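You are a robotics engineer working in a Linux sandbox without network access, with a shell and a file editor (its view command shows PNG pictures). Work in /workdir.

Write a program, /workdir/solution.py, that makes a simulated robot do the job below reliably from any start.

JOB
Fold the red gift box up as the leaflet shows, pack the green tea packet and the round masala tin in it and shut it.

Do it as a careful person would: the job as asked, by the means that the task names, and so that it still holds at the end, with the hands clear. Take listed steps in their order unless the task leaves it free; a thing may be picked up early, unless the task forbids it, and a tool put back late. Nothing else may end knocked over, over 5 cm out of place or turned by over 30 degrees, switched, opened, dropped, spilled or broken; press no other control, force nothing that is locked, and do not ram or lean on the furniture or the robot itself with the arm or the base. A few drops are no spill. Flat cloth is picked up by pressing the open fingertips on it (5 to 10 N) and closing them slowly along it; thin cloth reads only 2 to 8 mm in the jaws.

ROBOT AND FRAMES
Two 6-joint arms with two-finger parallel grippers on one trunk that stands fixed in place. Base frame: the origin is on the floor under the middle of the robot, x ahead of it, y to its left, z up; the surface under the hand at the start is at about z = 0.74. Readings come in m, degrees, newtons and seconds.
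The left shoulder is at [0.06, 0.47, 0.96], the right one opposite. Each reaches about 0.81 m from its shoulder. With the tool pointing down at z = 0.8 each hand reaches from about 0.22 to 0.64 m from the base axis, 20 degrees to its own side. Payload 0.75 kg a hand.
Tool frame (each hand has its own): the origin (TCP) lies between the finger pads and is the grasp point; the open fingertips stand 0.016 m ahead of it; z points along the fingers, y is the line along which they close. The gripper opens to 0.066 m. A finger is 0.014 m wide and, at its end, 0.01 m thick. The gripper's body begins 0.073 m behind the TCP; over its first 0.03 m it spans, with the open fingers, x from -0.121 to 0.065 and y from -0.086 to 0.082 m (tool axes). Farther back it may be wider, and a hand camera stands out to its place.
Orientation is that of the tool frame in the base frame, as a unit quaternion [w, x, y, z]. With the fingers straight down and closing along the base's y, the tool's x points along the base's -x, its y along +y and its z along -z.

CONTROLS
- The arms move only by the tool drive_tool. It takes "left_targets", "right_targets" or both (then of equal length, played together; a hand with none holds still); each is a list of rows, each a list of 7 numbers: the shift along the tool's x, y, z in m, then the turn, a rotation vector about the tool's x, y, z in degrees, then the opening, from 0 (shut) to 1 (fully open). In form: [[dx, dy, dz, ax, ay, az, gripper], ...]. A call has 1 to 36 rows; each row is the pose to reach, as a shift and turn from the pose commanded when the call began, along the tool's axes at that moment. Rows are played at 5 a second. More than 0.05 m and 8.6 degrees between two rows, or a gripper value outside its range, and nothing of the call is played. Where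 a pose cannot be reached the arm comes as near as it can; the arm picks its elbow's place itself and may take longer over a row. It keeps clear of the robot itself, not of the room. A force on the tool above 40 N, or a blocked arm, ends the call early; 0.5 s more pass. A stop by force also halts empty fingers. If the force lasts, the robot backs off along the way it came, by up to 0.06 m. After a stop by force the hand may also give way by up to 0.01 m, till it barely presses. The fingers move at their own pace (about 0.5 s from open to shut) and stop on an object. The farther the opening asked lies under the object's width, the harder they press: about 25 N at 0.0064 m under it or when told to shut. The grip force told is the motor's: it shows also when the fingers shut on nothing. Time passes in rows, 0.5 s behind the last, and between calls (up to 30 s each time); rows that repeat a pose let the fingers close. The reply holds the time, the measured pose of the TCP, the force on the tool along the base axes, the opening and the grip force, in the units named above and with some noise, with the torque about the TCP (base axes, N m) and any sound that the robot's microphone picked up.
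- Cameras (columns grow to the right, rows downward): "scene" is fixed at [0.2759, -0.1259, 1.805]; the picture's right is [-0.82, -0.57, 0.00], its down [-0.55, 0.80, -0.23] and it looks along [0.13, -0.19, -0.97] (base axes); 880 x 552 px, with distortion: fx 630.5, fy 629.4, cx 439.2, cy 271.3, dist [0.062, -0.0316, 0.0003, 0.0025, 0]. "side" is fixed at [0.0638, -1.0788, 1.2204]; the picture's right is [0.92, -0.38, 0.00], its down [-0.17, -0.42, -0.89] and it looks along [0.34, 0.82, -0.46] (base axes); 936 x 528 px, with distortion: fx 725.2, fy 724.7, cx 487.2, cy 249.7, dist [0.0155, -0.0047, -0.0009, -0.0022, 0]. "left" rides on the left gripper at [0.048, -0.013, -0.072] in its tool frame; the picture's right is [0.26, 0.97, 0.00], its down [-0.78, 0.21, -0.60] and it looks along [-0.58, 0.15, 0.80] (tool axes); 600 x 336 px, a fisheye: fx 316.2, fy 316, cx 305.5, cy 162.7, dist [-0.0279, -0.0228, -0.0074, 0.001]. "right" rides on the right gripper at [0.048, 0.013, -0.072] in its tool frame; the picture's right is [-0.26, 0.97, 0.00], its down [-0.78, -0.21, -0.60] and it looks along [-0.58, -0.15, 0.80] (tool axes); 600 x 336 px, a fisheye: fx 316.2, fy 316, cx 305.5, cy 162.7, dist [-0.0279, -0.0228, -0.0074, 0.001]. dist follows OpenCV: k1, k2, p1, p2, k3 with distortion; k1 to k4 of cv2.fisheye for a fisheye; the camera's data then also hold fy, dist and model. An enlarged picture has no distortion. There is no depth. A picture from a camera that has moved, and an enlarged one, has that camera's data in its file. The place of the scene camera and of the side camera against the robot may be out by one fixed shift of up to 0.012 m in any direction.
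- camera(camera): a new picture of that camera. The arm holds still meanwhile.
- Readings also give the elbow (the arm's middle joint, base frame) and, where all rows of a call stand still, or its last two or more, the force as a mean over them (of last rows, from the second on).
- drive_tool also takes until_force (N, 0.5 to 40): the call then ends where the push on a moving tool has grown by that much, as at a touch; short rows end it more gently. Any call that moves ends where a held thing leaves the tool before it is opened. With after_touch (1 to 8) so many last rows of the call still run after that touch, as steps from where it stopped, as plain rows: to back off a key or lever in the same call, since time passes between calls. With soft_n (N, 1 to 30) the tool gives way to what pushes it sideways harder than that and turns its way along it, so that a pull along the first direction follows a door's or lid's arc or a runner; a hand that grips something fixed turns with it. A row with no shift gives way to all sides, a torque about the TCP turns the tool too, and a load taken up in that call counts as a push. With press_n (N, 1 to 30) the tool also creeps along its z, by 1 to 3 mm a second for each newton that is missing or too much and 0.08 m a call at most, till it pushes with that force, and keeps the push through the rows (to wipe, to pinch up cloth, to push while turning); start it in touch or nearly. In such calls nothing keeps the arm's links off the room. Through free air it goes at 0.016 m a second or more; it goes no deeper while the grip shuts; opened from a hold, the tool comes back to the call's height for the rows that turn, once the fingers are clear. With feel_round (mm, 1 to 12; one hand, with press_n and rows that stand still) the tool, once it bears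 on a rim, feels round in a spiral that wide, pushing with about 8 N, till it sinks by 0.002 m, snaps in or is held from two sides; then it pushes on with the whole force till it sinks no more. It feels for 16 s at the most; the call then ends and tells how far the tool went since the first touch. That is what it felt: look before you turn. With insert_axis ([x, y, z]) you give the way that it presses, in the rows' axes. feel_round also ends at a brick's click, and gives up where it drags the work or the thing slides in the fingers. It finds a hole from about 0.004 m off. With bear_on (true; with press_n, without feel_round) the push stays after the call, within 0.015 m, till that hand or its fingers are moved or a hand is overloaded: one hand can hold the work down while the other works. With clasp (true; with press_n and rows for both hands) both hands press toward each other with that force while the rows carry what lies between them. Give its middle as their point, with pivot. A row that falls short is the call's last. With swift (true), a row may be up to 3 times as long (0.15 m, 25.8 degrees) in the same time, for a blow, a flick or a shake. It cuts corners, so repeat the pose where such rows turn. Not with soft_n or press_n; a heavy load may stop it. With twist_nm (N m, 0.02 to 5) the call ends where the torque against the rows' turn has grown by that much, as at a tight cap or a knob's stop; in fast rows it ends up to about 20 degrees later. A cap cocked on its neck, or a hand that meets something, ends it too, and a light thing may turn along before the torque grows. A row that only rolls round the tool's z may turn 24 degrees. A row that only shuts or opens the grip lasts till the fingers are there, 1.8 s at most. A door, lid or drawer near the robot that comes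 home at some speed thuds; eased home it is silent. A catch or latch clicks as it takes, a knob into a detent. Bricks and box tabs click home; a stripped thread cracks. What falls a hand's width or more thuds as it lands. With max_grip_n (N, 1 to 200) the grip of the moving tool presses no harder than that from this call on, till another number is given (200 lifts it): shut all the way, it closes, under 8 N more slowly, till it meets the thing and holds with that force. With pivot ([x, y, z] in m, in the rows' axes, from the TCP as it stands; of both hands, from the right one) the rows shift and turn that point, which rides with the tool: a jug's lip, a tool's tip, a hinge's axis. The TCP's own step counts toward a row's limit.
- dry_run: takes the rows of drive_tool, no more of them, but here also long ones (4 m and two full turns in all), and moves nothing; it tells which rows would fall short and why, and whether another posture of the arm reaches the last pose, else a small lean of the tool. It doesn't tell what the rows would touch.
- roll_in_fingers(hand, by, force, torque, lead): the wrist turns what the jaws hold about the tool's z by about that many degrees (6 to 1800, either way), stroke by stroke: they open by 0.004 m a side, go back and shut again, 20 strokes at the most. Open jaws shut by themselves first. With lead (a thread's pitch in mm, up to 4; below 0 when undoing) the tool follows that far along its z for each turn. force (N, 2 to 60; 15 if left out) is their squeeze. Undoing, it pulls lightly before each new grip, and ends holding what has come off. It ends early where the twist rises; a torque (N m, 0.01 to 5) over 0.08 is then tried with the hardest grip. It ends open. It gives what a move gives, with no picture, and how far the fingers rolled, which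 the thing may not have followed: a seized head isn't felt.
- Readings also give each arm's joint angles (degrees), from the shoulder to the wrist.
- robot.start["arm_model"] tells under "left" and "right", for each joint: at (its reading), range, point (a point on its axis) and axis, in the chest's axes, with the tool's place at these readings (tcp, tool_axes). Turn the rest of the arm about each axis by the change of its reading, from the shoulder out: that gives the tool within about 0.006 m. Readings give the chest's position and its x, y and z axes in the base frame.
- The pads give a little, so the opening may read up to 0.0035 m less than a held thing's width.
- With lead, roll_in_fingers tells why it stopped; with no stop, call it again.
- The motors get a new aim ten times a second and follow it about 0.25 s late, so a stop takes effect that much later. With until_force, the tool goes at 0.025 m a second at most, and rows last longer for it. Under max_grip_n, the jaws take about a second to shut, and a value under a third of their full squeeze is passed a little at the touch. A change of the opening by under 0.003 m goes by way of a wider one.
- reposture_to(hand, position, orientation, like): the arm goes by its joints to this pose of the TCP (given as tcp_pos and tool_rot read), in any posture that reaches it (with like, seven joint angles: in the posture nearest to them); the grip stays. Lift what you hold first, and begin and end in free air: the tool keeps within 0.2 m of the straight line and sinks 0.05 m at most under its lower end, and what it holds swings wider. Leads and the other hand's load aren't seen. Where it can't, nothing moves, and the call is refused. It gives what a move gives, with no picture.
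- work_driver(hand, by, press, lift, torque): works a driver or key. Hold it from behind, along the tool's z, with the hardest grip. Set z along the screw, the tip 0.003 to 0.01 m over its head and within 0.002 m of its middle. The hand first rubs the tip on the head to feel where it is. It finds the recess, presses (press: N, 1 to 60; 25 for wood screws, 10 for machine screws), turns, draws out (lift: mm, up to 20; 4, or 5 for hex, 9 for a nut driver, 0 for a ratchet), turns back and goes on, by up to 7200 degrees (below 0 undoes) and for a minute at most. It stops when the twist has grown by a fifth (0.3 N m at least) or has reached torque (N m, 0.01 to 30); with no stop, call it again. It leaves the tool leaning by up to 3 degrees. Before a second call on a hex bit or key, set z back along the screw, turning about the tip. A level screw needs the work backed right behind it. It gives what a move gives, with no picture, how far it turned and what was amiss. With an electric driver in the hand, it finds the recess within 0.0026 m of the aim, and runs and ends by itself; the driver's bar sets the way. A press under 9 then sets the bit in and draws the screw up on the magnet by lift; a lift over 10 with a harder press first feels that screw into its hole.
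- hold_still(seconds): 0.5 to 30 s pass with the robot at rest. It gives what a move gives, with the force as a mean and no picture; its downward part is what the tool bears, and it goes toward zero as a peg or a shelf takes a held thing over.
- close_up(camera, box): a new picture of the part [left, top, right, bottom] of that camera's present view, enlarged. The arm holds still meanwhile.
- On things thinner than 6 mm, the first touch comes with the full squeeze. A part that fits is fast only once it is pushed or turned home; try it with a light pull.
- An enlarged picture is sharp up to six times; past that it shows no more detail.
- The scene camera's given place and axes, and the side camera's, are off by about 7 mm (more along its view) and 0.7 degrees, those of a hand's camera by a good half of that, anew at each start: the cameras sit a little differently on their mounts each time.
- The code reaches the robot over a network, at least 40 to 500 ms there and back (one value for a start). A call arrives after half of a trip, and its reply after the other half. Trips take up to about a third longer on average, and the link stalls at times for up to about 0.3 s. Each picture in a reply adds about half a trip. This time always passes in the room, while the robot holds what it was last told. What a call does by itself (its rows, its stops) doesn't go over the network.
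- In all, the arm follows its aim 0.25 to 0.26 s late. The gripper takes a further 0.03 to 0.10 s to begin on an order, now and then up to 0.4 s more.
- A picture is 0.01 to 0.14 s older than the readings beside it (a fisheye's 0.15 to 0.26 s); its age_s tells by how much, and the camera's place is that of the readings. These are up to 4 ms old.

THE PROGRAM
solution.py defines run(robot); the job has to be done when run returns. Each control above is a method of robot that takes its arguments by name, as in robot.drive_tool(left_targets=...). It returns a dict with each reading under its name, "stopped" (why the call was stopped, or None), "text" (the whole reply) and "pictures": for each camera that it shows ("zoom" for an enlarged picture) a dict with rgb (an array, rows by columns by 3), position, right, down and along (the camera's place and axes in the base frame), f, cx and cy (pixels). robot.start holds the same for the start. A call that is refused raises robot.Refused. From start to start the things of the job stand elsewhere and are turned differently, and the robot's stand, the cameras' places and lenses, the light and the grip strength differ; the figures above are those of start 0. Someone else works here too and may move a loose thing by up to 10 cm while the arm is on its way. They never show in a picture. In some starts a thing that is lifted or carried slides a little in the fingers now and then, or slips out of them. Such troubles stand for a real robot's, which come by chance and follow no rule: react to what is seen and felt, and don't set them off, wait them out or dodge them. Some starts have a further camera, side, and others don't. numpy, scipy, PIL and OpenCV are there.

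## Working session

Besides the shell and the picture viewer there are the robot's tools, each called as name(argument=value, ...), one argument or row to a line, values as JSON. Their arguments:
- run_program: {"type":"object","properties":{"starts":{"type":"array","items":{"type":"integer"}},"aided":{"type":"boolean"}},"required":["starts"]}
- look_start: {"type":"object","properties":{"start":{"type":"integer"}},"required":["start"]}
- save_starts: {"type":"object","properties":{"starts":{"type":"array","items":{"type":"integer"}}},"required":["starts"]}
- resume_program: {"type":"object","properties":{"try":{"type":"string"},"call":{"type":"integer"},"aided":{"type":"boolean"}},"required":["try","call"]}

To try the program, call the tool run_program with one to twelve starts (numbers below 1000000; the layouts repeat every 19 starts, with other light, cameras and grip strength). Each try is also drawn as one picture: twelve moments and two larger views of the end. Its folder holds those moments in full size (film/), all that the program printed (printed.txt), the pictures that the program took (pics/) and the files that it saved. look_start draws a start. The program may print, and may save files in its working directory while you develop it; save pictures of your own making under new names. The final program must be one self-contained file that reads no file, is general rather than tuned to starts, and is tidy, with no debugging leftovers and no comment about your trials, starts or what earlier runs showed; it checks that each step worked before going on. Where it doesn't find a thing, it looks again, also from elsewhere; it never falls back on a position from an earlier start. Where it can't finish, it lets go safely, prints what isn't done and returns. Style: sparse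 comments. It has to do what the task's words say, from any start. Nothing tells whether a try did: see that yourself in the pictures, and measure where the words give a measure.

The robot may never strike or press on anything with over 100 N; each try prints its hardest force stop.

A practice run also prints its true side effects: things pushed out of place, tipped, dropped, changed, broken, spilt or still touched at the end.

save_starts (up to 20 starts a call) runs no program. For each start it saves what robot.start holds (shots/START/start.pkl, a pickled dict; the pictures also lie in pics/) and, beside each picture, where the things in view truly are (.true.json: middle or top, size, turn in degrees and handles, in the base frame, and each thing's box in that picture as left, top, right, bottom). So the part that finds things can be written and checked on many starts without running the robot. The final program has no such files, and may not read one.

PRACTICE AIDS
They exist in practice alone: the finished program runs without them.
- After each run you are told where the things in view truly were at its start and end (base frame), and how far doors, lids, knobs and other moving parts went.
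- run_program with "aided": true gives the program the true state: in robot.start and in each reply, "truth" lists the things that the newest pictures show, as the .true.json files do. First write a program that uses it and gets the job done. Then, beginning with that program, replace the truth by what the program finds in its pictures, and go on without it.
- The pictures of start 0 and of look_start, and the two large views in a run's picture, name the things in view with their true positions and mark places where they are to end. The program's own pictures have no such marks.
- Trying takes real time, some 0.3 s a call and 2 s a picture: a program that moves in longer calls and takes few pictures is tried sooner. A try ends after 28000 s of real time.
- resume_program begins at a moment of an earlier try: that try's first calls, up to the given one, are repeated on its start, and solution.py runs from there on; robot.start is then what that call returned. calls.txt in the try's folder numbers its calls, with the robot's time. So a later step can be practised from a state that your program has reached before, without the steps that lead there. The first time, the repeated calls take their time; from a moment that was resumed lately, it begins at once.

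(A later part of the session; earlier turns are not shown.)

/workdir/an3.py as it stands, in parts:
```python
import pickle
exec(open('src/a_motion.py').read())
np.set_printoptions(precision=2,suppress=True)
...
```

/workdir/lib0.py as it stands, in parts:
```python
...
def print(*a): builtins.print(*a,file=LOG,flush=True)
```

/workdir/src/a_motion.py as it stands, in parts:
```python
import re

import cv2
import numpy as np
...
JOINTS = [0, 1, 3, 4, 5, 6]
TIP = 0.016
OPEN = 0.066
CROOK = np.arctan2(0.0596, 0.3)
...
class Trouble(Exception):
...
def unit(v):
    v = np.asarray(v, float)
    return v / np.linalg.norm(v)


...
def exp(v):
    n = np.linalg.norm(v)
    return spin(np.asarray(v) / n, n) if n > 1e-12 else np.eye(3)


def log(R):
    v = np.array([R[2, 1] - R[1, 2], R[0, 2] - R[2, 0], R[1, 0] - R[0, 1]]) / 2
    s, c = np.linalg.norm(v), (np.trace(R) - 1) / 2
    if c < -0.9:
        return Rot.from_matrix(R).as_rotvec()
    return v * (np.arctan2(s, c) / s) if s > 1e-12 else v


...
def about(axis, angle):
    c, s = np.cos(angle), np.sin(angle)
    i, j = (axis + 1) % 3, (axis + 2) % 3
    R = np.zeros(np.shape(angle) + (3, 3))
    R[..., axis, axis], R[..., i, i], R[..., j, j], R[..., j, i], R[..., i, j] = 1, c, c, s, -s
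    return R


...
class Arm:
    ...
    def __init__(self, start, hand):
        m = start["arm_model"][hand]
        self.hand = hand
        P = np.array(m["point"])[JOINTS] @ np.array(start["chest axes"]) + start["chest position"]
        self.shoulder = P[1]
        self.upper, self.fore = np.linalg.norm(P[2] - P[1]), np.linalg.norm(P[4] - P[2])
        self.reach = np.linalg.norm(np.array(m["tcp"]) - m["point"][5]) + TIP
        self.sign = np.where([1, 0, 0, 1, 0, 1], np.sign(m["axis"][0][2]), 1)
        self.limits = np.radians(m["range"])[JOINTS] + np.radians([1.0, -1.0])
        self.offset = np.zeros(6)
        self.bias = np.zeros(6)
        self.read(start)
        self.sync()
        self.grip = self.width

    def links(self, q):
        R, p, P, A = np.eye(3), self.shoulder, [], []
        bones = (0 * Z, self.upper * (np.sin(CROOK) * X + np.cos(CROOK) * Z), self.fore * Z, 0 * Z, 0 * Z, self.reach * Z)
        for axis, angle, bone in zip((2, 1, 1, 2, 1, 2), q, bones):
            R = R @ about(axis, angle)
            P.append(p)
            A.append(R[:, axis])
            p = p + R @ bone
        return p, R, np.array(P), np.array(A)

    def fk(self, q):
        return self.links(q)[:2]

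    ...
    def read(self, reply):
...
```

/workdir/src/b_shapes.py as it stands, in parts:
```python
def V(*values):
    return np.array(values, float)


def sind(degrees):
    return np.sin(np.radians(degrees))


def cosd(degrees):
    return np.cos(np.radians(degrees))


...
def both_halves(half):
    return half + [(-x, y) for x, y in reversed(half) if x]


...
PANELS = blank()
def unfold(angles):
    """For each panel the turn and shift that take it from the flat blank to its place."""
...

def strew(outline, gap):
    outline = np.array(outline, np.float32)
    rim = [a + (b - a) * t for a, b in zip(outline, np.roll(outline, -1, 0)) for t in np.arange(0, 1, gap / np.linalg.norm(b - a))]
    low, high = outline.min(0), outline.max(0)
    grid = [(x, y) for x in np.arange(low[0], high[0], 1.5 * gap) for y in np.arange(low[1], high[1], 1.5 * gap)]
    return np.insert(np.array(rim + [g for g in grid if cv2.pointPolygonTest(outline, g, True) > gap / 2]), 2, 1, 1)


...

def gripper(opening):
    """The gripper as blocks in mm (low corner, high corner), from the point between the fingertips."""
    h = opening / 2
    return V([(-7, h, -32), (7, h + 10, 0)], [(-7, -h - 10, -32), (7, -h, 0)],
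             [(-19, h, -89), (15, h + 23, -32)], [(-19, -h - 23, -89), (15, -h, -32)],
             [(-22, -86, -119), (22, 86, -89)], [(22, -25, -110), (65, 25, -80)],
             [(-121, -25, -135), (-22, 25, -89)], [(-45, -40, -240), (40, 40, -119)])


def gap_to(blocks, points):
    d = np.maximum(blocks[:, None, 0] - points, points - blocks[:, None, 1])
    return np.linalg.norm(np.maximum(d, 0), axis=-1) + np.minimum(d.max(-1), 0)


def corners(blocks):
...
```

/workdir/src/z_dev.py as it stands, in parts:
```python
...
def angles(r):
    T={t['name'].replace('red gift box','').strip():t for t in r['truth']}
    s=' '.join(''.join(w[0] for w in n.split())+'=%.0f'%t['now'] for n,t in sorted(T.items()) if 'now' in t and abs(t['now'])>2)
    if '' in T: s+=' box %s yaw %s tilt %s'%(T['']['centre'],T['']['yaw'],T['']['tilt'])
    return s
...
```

View /workdir/v/m.png

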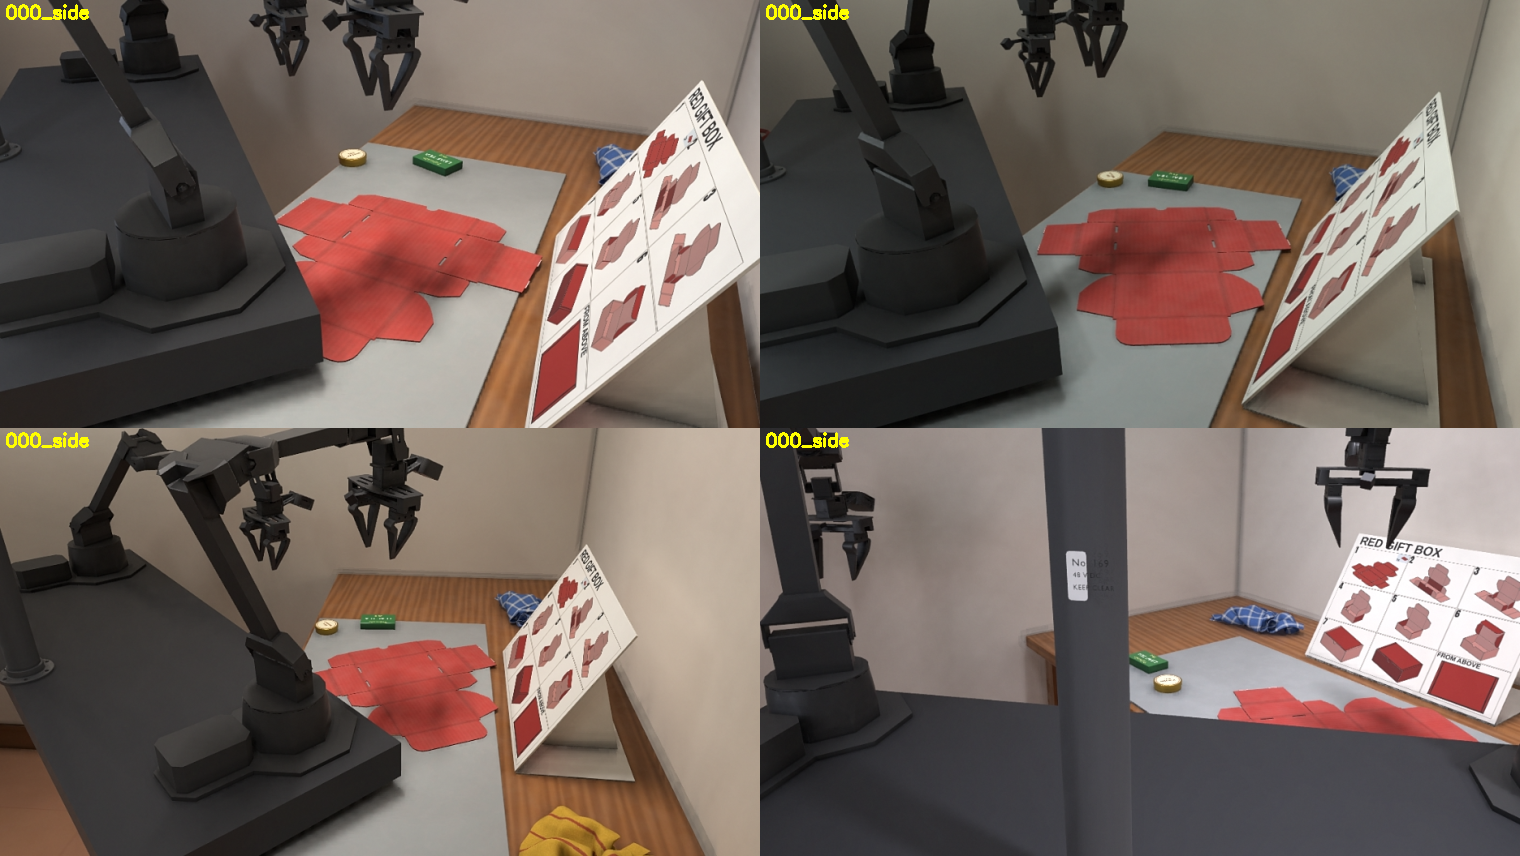

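```bash
cd /workdir && python3 - <<'E'
import re
s=open('src/a_motion.py').read()
old=s[s.index("    def links(self, q):"):s.index("    def fk(self, q):")]
new='''    def links(self, q):
        """The tool's place and turn, and each joint's place and axis, for any number of postures."""
        R, p, P, A = np.eye(3), self.shoulder + 0 * q[..., :3], [], []
        bones = (0 * Z, self.upper * (np.sin(CROOK) * X + np.cos(CROOK) * Z), self.fore * Z, 0 * Z, 0 * Z, self.reach * Z)
        for i, (axis, bone) in enumerate(zip((2, 1, 1, 2, 1, 2), bones)):
            R = R @ about(axis, q[..., i])
            P.append(p)
            A.append(R[..., axis])
            p = p + R @ bone
        return p, R, np.stack(P, -2), np.stack(A, -2)

'''
s=s.replace(old,new)
s=s.replace("import re\n\nimport cv2","import heapq\nimport re\n\nimport cv2")
open('src/a_motion.py','w').write(s)

s=open('src/b_shapes.py').read()
a=s.index("def strew"); b=s.index("def gripper")
s=s[:a]+'''def lineage(name):
    return [name] + lineage(PANELS[name][0]) if name else []


def rim_points(outline, gap):
    """Points along an outline, each with its outward normal."""
    outline = np.array(outline, float)
    sense, rows = np.sign(cv2.contourArea(outline.astype(np.float32), True)), []
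    for a, b in zip(outline, np.roll(outline, -1, 0)):
        n = round(np.linalg.norm(b - a) / gap)
        rows += [(*(a + (b - a) * (k + 0.5) / n), *(sense * unit([b[1] - a[1], a[0] - b[0]]))) for k in range(n)]
    return np.array(rows)


def strew(outline, gap):
    outline = np.array(outline, np.float32)
    low, high = outline.min(0), outline.max(0)
    grid = [(x, y) for x in np.arange(low[0], high[0], gap) for y in np.arange(low[1], high[1], gap)]
    inside = [g for g in grid if cv2.pointPolygonTest(outline, g, True) > gap / 2]
    return np.insert(np.array([*outline, *rim_points(outline, gap)[:, :2], *inside]), 2, 1, 1)


def label_map():
    labels = np.full((820, 860), -1, np.int16)
    for k, panel in enumerate(PANELS.values()):
        cv2.fillPoly(labels, [np.round((np.array(panel[3]) + (215, 125)) * 2).astype(np.int32)], k)
    return labels


NAMES = list(PANELS)
DOTS = [strew(panel[3], 22) for panel in PANELS.values()]
EDGES = np.vstack([np.insert(rim_points(panel[3], 5), 4, k, 1) for k, panel in enumerate(PANELS.values())])
LABELS = label_map()
THINGS = {"round masala tin": [(28 * cosd(a), 28 * sind(a)) for a in range(0, 360, 15)],
          "green tea packet": both_halves([(42.5, -26), (42.5, 26)])}
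TIN, TEA = THINGS


def dots(angles):
    return np.vstack([points @ R.T + t for points, (R, t) in zip(DOTS, unfold(angles).values())])


def place(at):
    """Origin and turn for any number of (x, y, yaw) on the board."""
    at = np.asarray(at, float)
    return np.insert(at[..., :2], 2, BOARD_Z, -1), about(2, np.radians(at[..., 2]))


def to_world(at, mm):
    origin, B = place(at)
    return origin[..., None, :] + np.atleast_2d(mm) @ np.swapaxes(B, -1, -2) / 1000


def to_local(at, points):
    origin, B = place(at)
    return (points - origin[..., None, :]) @ B * 1000


'''+s[b:]
s=s.replace('''def gap_to(blocks, points):
    d = np.maximum(blocks[:, None, 0] - points, points - blocks[:, None, 1])
    return np.linalg.norm(np.maximum(d, 0), axis=-1) + np.minimum(d.max(-1), 0)
''','''def gap_to(blocks, points):
    points = points[..., None, :]
    d = np.maximum(blocks[:, 0] - points, points - blocks[:, 1])
    return (np.linalg.norm(np.maximum(d, 0), axis=-1) + np.minimum(d.max(-1), 0)).min(-1)
''')
open('src/b_shapes.py','w').write(s)
s=open('src/a_motion.py').read()
s=s.replace("TIP = 0.016\n","BOARD_Z = 0.746\nTIP = 0.016\n")
open('src/a_motion.py','w').write(s)
E
cat > src/c_vision.py <<'E'


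def balance(rgb):
    """The colour that grey things have in this camera."""
    rgb = cv2.GaussianBlur(rgb.astype(np.float32), (0, 0), 1).reshape(-1, 3) + 3
    neutral = (np.abs(np.log(rgb / rgb[:, 1:2])).max(1) < 0.25) & (rgb[:, 1] > np.percentile(rgb[:, 1], 55))
    return np.median(rgb[neutral], 0) if neutral.sum() > 500 else np.full(3, 160.0)


def given_pose(picture):
    return np.array(picture["position"], float), Rot.from_matrix(np.c_[picture["right"], picture["down"], picture["along"]]).as_matrix()


class View:
    """A picture, where it was taken from, and by how many mm and degrees that may be out."""

    def __init__(self, picture, eye, R, grey, slack):
        self.picture, self.eye, self.R, self.slack = picture, eye, R, slack
        self.rgb = (cv2.GaussianBlur(picture["rgb"].astype(np.float32), (0, 0), 0.7) + 3) / grey.astype(np.float32)
        r, g, b = np.moveaxis(self.rgb, 2, 0)
        red = (r > 1.55 * g) & (r * b > 1.45 * g * g) & (r > 0.24)
        clear = (r * b < 1.25 * g * g) & (g > 0.27)
        self.layers = np.dstack([r - g, red, clear]).astype(np.float32)
        self.free = np.ones(r.shape, np.float32)

    def pixels(self, points):
        c = self.picture
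        x, y, z = np.moveaxis((points - self.eye) @ self.R, -1, 0)
        d = c.get("dist")
        if c.get("model") == "fisheye":
            r = np.hypot(x, y) + 1e-12
            t = np.minimum(np.arctan2(r, z), 1.25)
            k = t * (1 + t ** 2 * (d[0] + t ** 2 * (d[1] + t ** 2 * (d[2] + t ** 2 * d[3])))) / r * np.where(t < 1.25, 1, 3)
            a, b = x * k, y * k
        else:
            a, b = x / np.maximum(z, 0.01), y / np.maximum(z, 0.01)
            if d is not None:
                r = np.minimum(a * a + b * b, 1.2)
                k = 1 + r * (d[0] + r * (d[1] + r * d[4]))
                a, b = a * k + 2 * d[2] * a * b + d[3] * (r + 2 * a * a), b * k + d[2] * (r + 2 * b * b) + 2 * d[3] * a * b
        return np.stack([c["cx"] + c["f"] * a, c["cy"] + c.get("fy", c["f"]) * b], -1).astype(np.float32)

    def sample(self, image, points):
        uv = self.pixels(points).reshape(-1, 2)
        rows = np.resize(uv, (len(uv) // 1000 + 1, 1000, 2))
        values = cv2.remap(image, rows, None, cv2.INTER_LINEAR).reshape(-1, *image.shape[2:])
        return values[:len(uv)].reshape(points.shape[:-1] + image.shape[2:])

    def hide(self, points):
        cv2.fillConvexPoly(self.free, cv2.convexHull(np.round(self.pixels(points)).astype(np.int32)), 0)

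    def done_hiding(self):
        self.layers[..., 1:] *= self.free[..., None]


def contour(angles, eye):
    """The edges that a camera at eye sees, in the box's frame: outlines, and cut edges in front of red."""
    placed = unfold(angles).values()
    R, t = np.array([p[0] for p in placed]), np.array([p[1] for p in placed])
    owner = EDGES[:, 4].astype(int)
    P = np.einsum("nij,nj->ni", R[owner], np.insert(EDGES[:, :2], 2, 1, 1)) + t[owner]
    out, normal = np.einsum("nij,nj->ni", R[owner][..., :2], EDGES[:, 2:4]), R[owner][..., 2]
    far = np.linalg.norm(P - eye, axis=1)
    ray = (P - eye) / far[:, None]
    across = np.cross(np.cross(normal, out), ray)
    sine = np.linalg.norm(across, axis=1) + 1e-9
    across /= sine[:, None]
    eyes = np.einsum("kji,kj->ki", R, eye - t)[:, None]

    def first_hit(points):
        d = (points - eye) @ R
        s = (1 - eyes[..., 2]) / np.where(d[..., 2] == 0, 1e-9, d[..., 2])
        u, v = (np.clip((eyes[..., i] + s * d[..., i] + mid) * 2 + 0.5, 0, top).astype(int) for i, mid, top in ((0, 215, 859), (1, 125, 819)))
        return np.where((LABELS[v, u] == np.arange(len(R))[:, None]) & (s > 0), s, np.inf).min(0)

    hit = {s: np.isfinite(first_hit(P + s * across)) for s in (-4, -1.2, 1.2, 4)}
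    facing = (out * ray).sum(1) < 0
    own = np.sign((across * out).sum(1))
    side = (hit[-4] & ~hit[1.2] & ~hit[4]).astype(int) - (hit[4] & ~hit[-1.2] & ~hit[-4])
    half = np.abs((normal * across).sum(1))
    folded = np.isin(LABELS[tuple((((EDGES[:, :2] + 0.9 * EDGES[:, 2:4] + (215, 125)) * 2 + 0.5).astype(int)).T[::-1])], range(len(R)))
    cut = facing & ~folded
    dip = hit[-4] & hit[4] & cut & (half > 0.55) & (P[:, 2] > 12)
    keep = ((side * own > 0) | (side != 0) & (half > 0.9) | dip) & (first_hit(P) > 1 - 4 / far) & (sine > 0.3)
    across = across * np.where(dip, 1, side)[:, None]
    P = P + across * np.where(dip, 0, np.where(cut, -half, half))[:, None]
    return P[keep], across[keep], dip[keep], owner[keep], far[keep]


def responses(view, points, across, dip, far, reach):
    """How much the picture looks like each edge at offsets across it; also the offsets in mm, and which edges are in sight."""
    pixel = far / view.picture["f"]
    per_mm = 2 / np.median(pixel)
    pad, n = int(6 + 2.2 * per_mm), int(reach * per_mm) + 1
    offsets = pixel[:, None] * np.arange(-n - pad, n + pad + 1) / 2
    layers = view.sample(view.layers, points[:, None] + across[:, None] * offsets[..., None] / 1000)

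    def at(layer, shift):
        return layers[:, pad + shift:pad + shift + 2 * n + 1, layer]

    step = (at(0, -2) - at(0, 2)) / (np.abs(at(0, -5)) + 0.08) * at(1, -5) * at(2, pad)
    w = int(3 + per_mm)
    low = np.minimum(at(0, -w), at(0, w))
    ridge = (low - at(0, 0)) / (np.abs(low) + 0.08) * at(1, -w) * at(1, w)
    sight = np.minimum((at(1, -pad) + at(2, -pad))[:, n], (at(1, pad) + at(2, pad))[:, n]) > 0.5
    return np.where(dip[:, None], 1.4 * ridge, step), offsets[:, pad:-pad], sight


class Fit:
    """The box's place and hinge angles as they fit some views. Each view gets a small shift and turn of its own."""

    def __init__(self, views, at, angles):
        self.views, self.at, self.angles = views, np.array(at, float), dict(angles)
        self.drift = np.zeros((len(views), 6))

    def edges(self, k, angles=None, without=()):
        view, (origin, B) = self.views[k], place(self.at)
        origin, B = origin + B @ self.drift[k, :3] / 1000, B @ exp(np.radians(self.drift[k, 3:]))
        edges = contour(angles or self.angles, (view.eye - origin) @ B * 1000)
        keep = ~np.isin(edges[3], [i for i, name in enumerate(NAMES) if set(lineage(name)) & set(without)])
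        P, across, dip, owner, far = (e[keep] for e in edges)
        return P, across, owner, (origin + P @ B.T / 1000, across @ B.T, dip, far)

    def score(self, angles=None, reach=1.5):
        """Per panel, how many of its edge points are found and how many are in sight."""
        found, seen = np.zeros((2, len(NAMES)))
        for k, view in enumerate(self.views):
            _, _, owner, edges = self.edges(k, angles)
            if len(owner):
                strength, offsets, sight = responses(view, *edges, reach)
                hit = (strength * np.exp(-0.25 * (offsets / reach) ** 2)).max(1) > 0.22
                found += np.bincount(owner, hit, len(NAMES))
                seen += np.bincount(owner, hit | sight, len(NAMES))
        return found, seen

    def search(self, span, turn, step, without=()):
        """Tries places on a grid round the present one."""
        line = np.arange(-span, span + 0.1, step) / 1000
        shifts = np.stack(np.meshgrid(line, line, 0), -1).reshape(-1, 1, 3)
        start, best = self.at, -np.inf
        for yaw in np.arange(-turn, turn + 0.1, step / 2.5):
            self.at, total = start + (0, 0, yaw), -np.linalg.norm(shifts[:, 0], axis=1) * 20 - abs(yaw) * 0.02
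            for k, view in enumerate(self.views):
                points, across, dip, _ = self.edges(k, without=without)[3]
                points, gap = points[~dip][::2] + shifts, across[~dip][::2] * 0.0009 * step
                inner, outer = view.sample(view.layers, points - gap), view.sample(view.layers, points + gap + gap * 1.5 / step)
                total += (inner[..., 1] * outer[..., 2] - 0.5 * inner[..., 2] - 0.5 * outer[..., 1]).sum(1)
            if total.max() > best:
                best, found = total.max(), self.at + shifts[total.argmax(), 0]
        self.at = found

    def choose(self, options):
        """Takes the best of several sets of angles."""
        scores = [self.score({**self.angles, **option}, 2.2) for option in options]
        self.angles.update(options[np.argmax([1.6 * found.sum() - 0.6 * seen.sum() for found, seen in scores])])

    def refine(self, loose, reaches=(7, 5, 3.5, 2.5, 2), without=(), pinned=False):
        """Moves the model onto the nearest edges. loose tells by how many degrees each hinge may be out."""
        hinges, n = list(loose), 3 + len(loose)
        spread = np.r_[[1e-3 if pinned else 20] * 3, list(loose.values()), np.concatenate([np.repeat(v.slack, 3) for v in self.views])]
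        moved = np.r_[np.zeros(n), self.drift.ravel()]
        for reach in reaches:
            J, error, weight = [np.zeros((0, len(spread)))], [[]], [[]]
            placed = unfold(self.angles)
            for k, view in enumerate(self.views):
                P, across, owner, edges = self.edges(k, without=without)
                if not len(P):
                    continue
                strength, offsets, _ = responses(view, *edges, reach)
                best = (strength * np.exp(-0.5 * (offsets / reach) ** 2))[:, 1:-1].argmax(1) + 1
                a, b, c = (strength[np.arange(len(P)), best + i] for i in (-1, 0, 1))
                pixel = 2 * (offsets[:, 1] - offsets[:, 0])
                error.append(offsets[np.arange(len(P)), best] + np.clip((c - a) / np.maximum(4 * b - 2 * a - 2 * c, 1e-3), -1, 1) * pixel / 2)
                weight.append((b > 0.22) / (0.8 + pixel ** 2 + 0.15 * reach ** 2))
                rows, moment = np.zeros((len(P), len(spread))), np.radians(np.cross(P, across))
                rows[:, :3] = np.c_[across[:, :2], moment[:, 2]]
                rows[:, n + 6 * k:n + 6 * k + 6] = np.c_[across, moment]
                for j, name in enumerate(hinges):
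                    (R, t), (_, at, out, _) = placed[name], PANELS[name]
                    rides = np.array([name in lineage(other) for other in NAMES])[owner]
                    rows[:, 3 + j] = rides * np.radians(np.cross(P - R @ V(*at, 1) - t, across) @ R @ np.cross(V(*out, 0), Z))
                J.append(rows)
            J, error, weight = np.vstack(J), np.concatenate(error), np.concatenate(weight)
            d = np.zeros(len(spread))
            for width in np.linspace(reach, max(reach / 4, 0.7), 7):
                w = weight / (1 + ((error - J @ d) / width) ** 2) ** 2
                self.doubt = np.linalg.inv(J.T @ (J * w[:, None]) + np.diag(spread ** -2.0))
                d = self.doubt @ (J.T @ (w * error) - moved / spread ** 2)
            moved += d
            self.at = self.at + np.r_[(place(self.at)[1] @ V(*d[:2], 0))[:2] / 1000, d[2]]
            self.angles.update({name: self.angles.get(name, 0) + d[3 + j] for j, name in enumerate(hinges)})
            self.drift = moved[n:].reshape(-1, 6).copy()


def top_view(view, image, low, high, z, step):
    x, y = np.meshgrid(np.arange(low[0], high[0], step), np.arange(low[1], high[1], step))
    points = np.dstack([x, y, np.full(x.shape, z)])
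    return view.sample(image, points), points


def red_middle(view):
    """The middle of the largest red patch on the table."""
    red, points = top_view(view, view.layers[..., 1].copy(), (0, -0.9), (0.9, 0.9), BOARD_Z, 0.004)
    count, labels, stats, _ = cv2.connectedComponentsWithStats(cv2.morphologyEx((red > 0.5).astype(np.uint8), cv2.MORPH_CLOSE, np.ones((3, 3))))
    if count < 2:
        raise Trouble("no red card is in sight")
    return points[labels == 1 + stats[1:, cv2.CC_STAT_AREA].argmax()].mean(0)


def find_board(view, near):
    """The work board's middle and yaw; its y points away from the robot."""
    r, g, b = np.moveaxis(view.rgb, 2, 0)
    wood = (r > 1.25 * b) & (r > 1.15 * g) & (view.layers[..., 1] < 0.5)
    grey = (r < 1.2 * b) & (b < 1.25 * r) & (g > 0.3)
    kinds = np.dstack([wood, grey | (view.layers[..., 1] > 0.5)]).astype(np.float32) * view.free[..., None]
    rim = rim_points(both_halves([(420, -210), (420, 210)]), 30)
    best = V(*near[:2], -90)
    for span, turn, step in ((240, 90, 24), (30, 6, 8), (9, 1.5, 3)):
        line = np.arange(-span, span + 1, step) / 1000
        grid = best + np.stack(np.meshgrid(line, line, np.arange(-turn, turn, step / 6)), -1).reshape(-1, 3)
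        inner, outer = (view.sample(kinds, to_world(grid, np.insert(rim[:, :2] + s * (2 + 0.7 * step) * rim[:, 2:], 2, 0, 1))) for s in (-1, 1))
        best = grid[(inner[..., 1] * outer[..., 0] - inner[..., 0]).sum(1).argmax()]
    return best if place(best)[1][:2, 1] @ best[:2] > 0 else best + (0, 0, 180)


def find_thing(view, name, near, span):
    """Where the tin or the packet lies within span mm of near, and how well it shows (0 to 1)."""
    r, g, b = np.moveaxis(np.log(view.rgb), 2, 0)
    if name == TEA:
        colour = np.clip((np.minimum(g - r, g - b + 0.03) - 0.02) / 0.07, 0, 1)
    else:
        colour = np.clip((g - b - 0.1) / 0.2, 0, 1) * np.clip((0.9 * (g - b) - (r - g) + 0.08) / 0.12, 0, 1)
    layers = np.dstack([colour * (g > -2.2), g]).astype(np.float32)
    outline, best, turn = np.array(THINGS[name], float), V(*near[:2], 0), 90
    for step in (6, 2, 0.7):
        line = np.arange(-span, span + 0.1, step) / 1000
        shifts = np.stack(np.meshgrid(line, line, 0), -1).reshape(-1, 1, 3)
        start, top = best, -np.inf
        for yaw in np.arange(-turn, turn + 0.1, 1.5 * step) if name == TEA else [0]:
            at = start + (0, 0, yaw)
            eye = to_local(at, view.eye)[0]
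            foot = eye[:2] + (outline - eye[:2]) * (eye[2] - 17) / eye[2]
            rim = rim_points(cv2.convexHull(np.vstack([outline, foot]).astype(np.float32))[:, 0], 7)

            def ring(gap):
                return view.sample(layers, to_world(at, np.insert(rim[:, :2] + gap * rim[:, 2:], 2, 17, 1)) + shifts)

            inner, outer = ring(-1.2 - step / 3), ring(1.5 + step / 2)
            score = (inner[..., 0] - outer[..., 0]).mean(1)
            if name == TIN:
                lighter = np.median(ring(-12)[..., 1], 1) - np.median(ring(9)[..., 1], 1)
                score = np.maximum(score, 0) * np.clip(0.4 + 3 * lighter, 0, 1)
            if score.max() > top:
                top, best = score.max(), at + shifts[score.argmax(), 0]
        span, turn = 1.5 * step, 1.5 * step
    return best, top
E
cat > loc.py <<'E'
import pickle,sys,json,glob,time
for _f in sorted(glob.glob('/workdir/src/[a-y]_*.py')): exec(open(_f).read())
np.set_printoptions(precision=3,suppress=True,linewidth=200)
def note(*a): pass
def load(n): return pickle.load(open(f'/workdir/shots/{n}/start.pkl','rb'))
def truth(n):
    T={}
    for f in glob.glob(f'/workdir/shots/{n}/pics/*.true.json'):
        j=json.load(open(f))
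        for t in (j if isinstance(j,list) else j.get('things',j)): T[t['name']]=t
    return T
def tat(t): return V(*t['centre'][:2],t['yaw'])
def draw(fit,k,scale=1):
    v=fit.views[k]; im=cv2.resize(v.picture['rgb'][...,::-1],None,fx=scale,fy=scale); _,_,_,e=fit.edges(k)
    if not len(e[0]): return im
    st,off,sight=responses(v,*e,1.5); hit=(st*np.exp(-.25*(off/1.5)**2)).max(1)>.22
    for q,h,s,d in zip(v.pixels(e[0]),hit,sight,e[2]):
        if abs(q).max()<2000: cv2.circle(im,tuple(((q+.5)*scale).astype(int)),2,((255,255,0) if d else (0,255,0)) if h else (255,0,0) if s else (0,160,255),-1)
    return im
def tile(ims,cols,w,f='v/m.png'):
    ims=[cv2.resize(i,(w,int(w*.62)),interpolation=cv2.INTER_AREA) for i in ims]; ims+=[ims[0]*0]*(-len(ims)%cols)
    cv2.imwrite('/workdir/'+f,np.vstack([np.hstack(ims[i:i+cols]) for i in range(0,len(ims),cols)]))
E
cat > t9.py <<'E'
from loc import *
ims=[]
for n in range(38):
    st=load(n); T=truth(n); c=st['pictures']['scene']; t0=time.time()
    v=View(c,*given_pose(c),balance(c['rgb']),(3,.3)); m=red_middle(v)
    best=None
    f=Fit([v],V(m[0],m[1],0),{}); f.search(130,180,13); f.search(15,6,5); f.refine({}); a,b=f.score(); t1=time.time()
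    bd=find_board(v,m); t2=time.time()
    e=f.at-tat(T['red gift box']); eb=bd-tat(T['grey work board'])
    s='%d box %s %d/%d board %s'%(n,np.round(e*(1000,1000,1)),a.sum(),b.sum(),np.round(eb*(1000,1000,1)))
    for name in THINGS:
        p,sc=find_thing(v,name,bd,480); s+=' %s %.2f'%(np.round((p-tat(T[name]))*(1000,1000,1)) if name in T else '?',sc)
    print(s,'%.1f %.1f %.1f'%(t1-t0,t2-t1,time.time()-t2))
E
python3 t9.py
```

```text
0 box [ 9. -7.  0.] 239/309 board [14. -7. -0.] [  7.  -3. -16.] 0.29 [  11.   -6. -180.] 0.54 1.8 0.7 6.1
1 box [6. 4. 1.] 252/287 board [8. 5. 0.] [  7.   7. -52.] 0.90 [25. 16. 91.] 0.37 1.7 0.7 5.5
2 box [ 5. -4. -0.] 233/319 board [ 7. -6.  0.] [ 279. -764.  116.] 0.14 [   7.   -4. -181.] 0.40 1.6 0.6 5.7
3 box [4. 8. 0.] 256/303 board [-1.  9. -0.] [  6.   9. -61.] 0.71 [ 4.  9. -2.] 0.39 1.6 0.7 5.9
4 box [-18.  12.  -0.] 298/322 board [-18.   5.   0.] [ -17.   19. -106.] 0.58 [-23.  19.   0.] 0.49 1.6 0.7 5.3
5 box [10. -0.  1.] 264/314 board [ 8. -0.  1.] [  7.   0. 171.] 0.60 [10.  2. -2.] 0.41 1.6 0.7 5.9
6 box [-9.  3. -1.] 292/320 board [-11.  -1.   0.] [ -5.   6. -73.] 0.39 [-5.  2.  0.] 0.47 1.6 0.6 5.2
7 box [ 2. -7.  0.] 246/301 board [ 8. -2.  1.] [  3.  -5. -25.] 0.44 [ 1. -5.  1.] 0.68 1.5 0.6 5.4
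8 box [10. -1.  0.] 238/304 board [13. -2.  0.] [ -74.  129. -158.] 0.25 [10. -1. -1.] 0.53 1.6 0.6 5.6
9 box [16. -4. -0.] 270/287 board [23. -3.  0.] [ 17.  -4. 100.] 0.61 [-12.   2. 224.] 0.13 1.6 0.7 5.7
10 box [-2. -0. -0.] 211/275 board [-2. -0.  0.] [-2. -2. 68.] 0.68 [-2. -2.  0.] 0.66 1.5 0.6 5.9
11 box [-14.   3.  -0.] 252/316 board [-11.   9.   0.] [-14.   9.  25.] 0.72 [  -8.    8. -180.] 0.47 1.8 0.8 6.4
12 box [  0. -13.  -1.] 262/286 board [  3. -23.  -0.] [  4. -11.  99.] 0.57 [-28. -36. 188.] 0.24 1.8 0.7 6.8
13 box [-5. -2. -1.] 280/301 board [ 2. -5. -1.] [ -1.  -3. -90.] 0.48 [  -0.   -4. -183.] 0.53 2.2 0.9 7.0
14 box [12. -1.  0.] 259/307 board [14.  4.  0.] [ 393. -777.   46.] 0.11 [ 18.   3. 180.] 0.48 1.9 0.7 6.5
15 box [ 3.  7. -0.] 267/306 board [ 2.  2. -0.] [  -3.   11. -177.] 0.55 [-3. 10.  0.] 0.46 1.9 0.7 6.5
16 box [ 6. -3.  0.] 234/315 board [ 18. -16.   1.] [  5.   3. -31.] 0.56 [-33. -11.  -3.] 0.22 2.1 0.8 6.6
17 box [ 1. -6.  1.] 269/294 board [-1. -9.  0.] [  1.  -3. 161.] 0.46 [ 2. -3.  0.] 0.37 1.9 0.8 6.5
18 box [-3.  3. -0.] 264/282 board [-2.  4. -0.] [ 3.  5. 76.] 0.61 [  -3.    9. -180.] 0.44 1.7 0.7 6.3
19 box [ 2. 10.  1.] 227/292 board [ 1. 11.  0.] [146. -74. -16.] 0.19 [  -4.   12. -179.] 0.44 2.0 0.8 6.4
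20 box [ 4. -4.  0.] 268/311 board [ 3. -6.  0.] [  6.  -5. -52.] 0.74 [ 7. -2.  0.] 0.42 1.9 0.8 6.8
21 box [4. 1. 0.] 279/305 board [3. 2. 0.] [  6.   0. 116.] 0.88 [   6.    0. -181.] 0.72 1.8 0.7 6.5
22 box [-9. 14. -0.] 251/287 board [-6. 13. -0.] [ -3.  16. -61.] 0.67 [-4. 16. -4.] 0.29 1.7 0.7 6.5
23 box [ 9. -2. -1.] 243/324 board [  7. -15.  -0.] [   9.   -7. -106.] 0.52 [11. -7. -1.] 0.73 2.0 0.8 6.5
24 box [-5. 10. -1.] 278/307 board [-4.  9. -0.] [ -2.   9. 171.] 0.81 [-0.  8. -1.] 0.63 1.9 0.7 6.6
25 box [ 7. 16. -1.] 293/320 board [ 6. 19.  0.] [ 10.  17. -73.] 0.57 [ 9. 16.  1.] 0.64 1.9 0.8 6.2
26 box [ 5. 13.  0.] 284/323 board [10. 10.  0.] [  8.  13. -25.] 0.62 [ 6. 11.  0.] 0.56 1.7 0.7 6.5
27 box [-0. -9. -0.] 260/298 board [-1. -8. -0.] [ -80.  127. -158.] 0.26 [ 1. -6. -2.] 0.47 1.8 0.7 6.1
28 box [10. -1. -1.] 290/319 board [10. -2. -1.] [ 13.  -1. 100.] 0.56 [ 13.  -1. 180.] 0.45 1.8 0.7 7.0
29 box [  3. -13.   0.] 217/314 board [  5. -12.   0.] [  4. -12.  68.] 0.62 [  2. -11.  -1.] 0.48 2.4 0.9 8.3
30 box [ 2.  0. -1.] 243/292 board [ 6. -7. -1.] [ 7.  4. 25.] 0.64 [  11.    1. -181.] 0.47 2.7 0.9 8.3
31 box [ 2.  1. -0.] 261/312 board [ 5. -1. -0.] [ 6.  6. 99.] 0.84 [ 60.  25. 150.] 0.24 2.8 0.9 8.6
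32 box [-7.  7. -0.] 317/325 board [-7. 12. -0.] [109. -51. -90.] 0.21 [  -7.    6. -180.] 0.81 2.8 1.1 9.2
33 box [-8.  8.  0.] 269/294 board [-11.   9.   0.] [-5.  8. 46.] 0.73 [ -3.   9. 180.] 0.37 2.6 1.1 10.0
34 box [-3.  7. -1.] 243/296 board [-2. 14. -0.] [  73.  125. -177.] 0.39 [-1. 14. -2.] 0.58 2.5 1.2 8.3
35 box [ 30. -15.  -1.] 175/263 board [30. -8. -0.] [ 37. -10. -31.] 0.46 [94.  6. -9.] 0.23 2.2 0.9 7.6
36 box [-4.  2. -0.] 291/313 board [-8.  5.  0.] [ -4.   3. 161.] 0.43 [-2.  1.  1.] 0.30 2.4 0.8 6.9
37 box [-7. -5. -0.] 234/292 board [-8. -8. -0.] [-2. -5. 76.] 0.49 [  -1.   -5. -181.] 0.45 2.2 0.9 7.5
```

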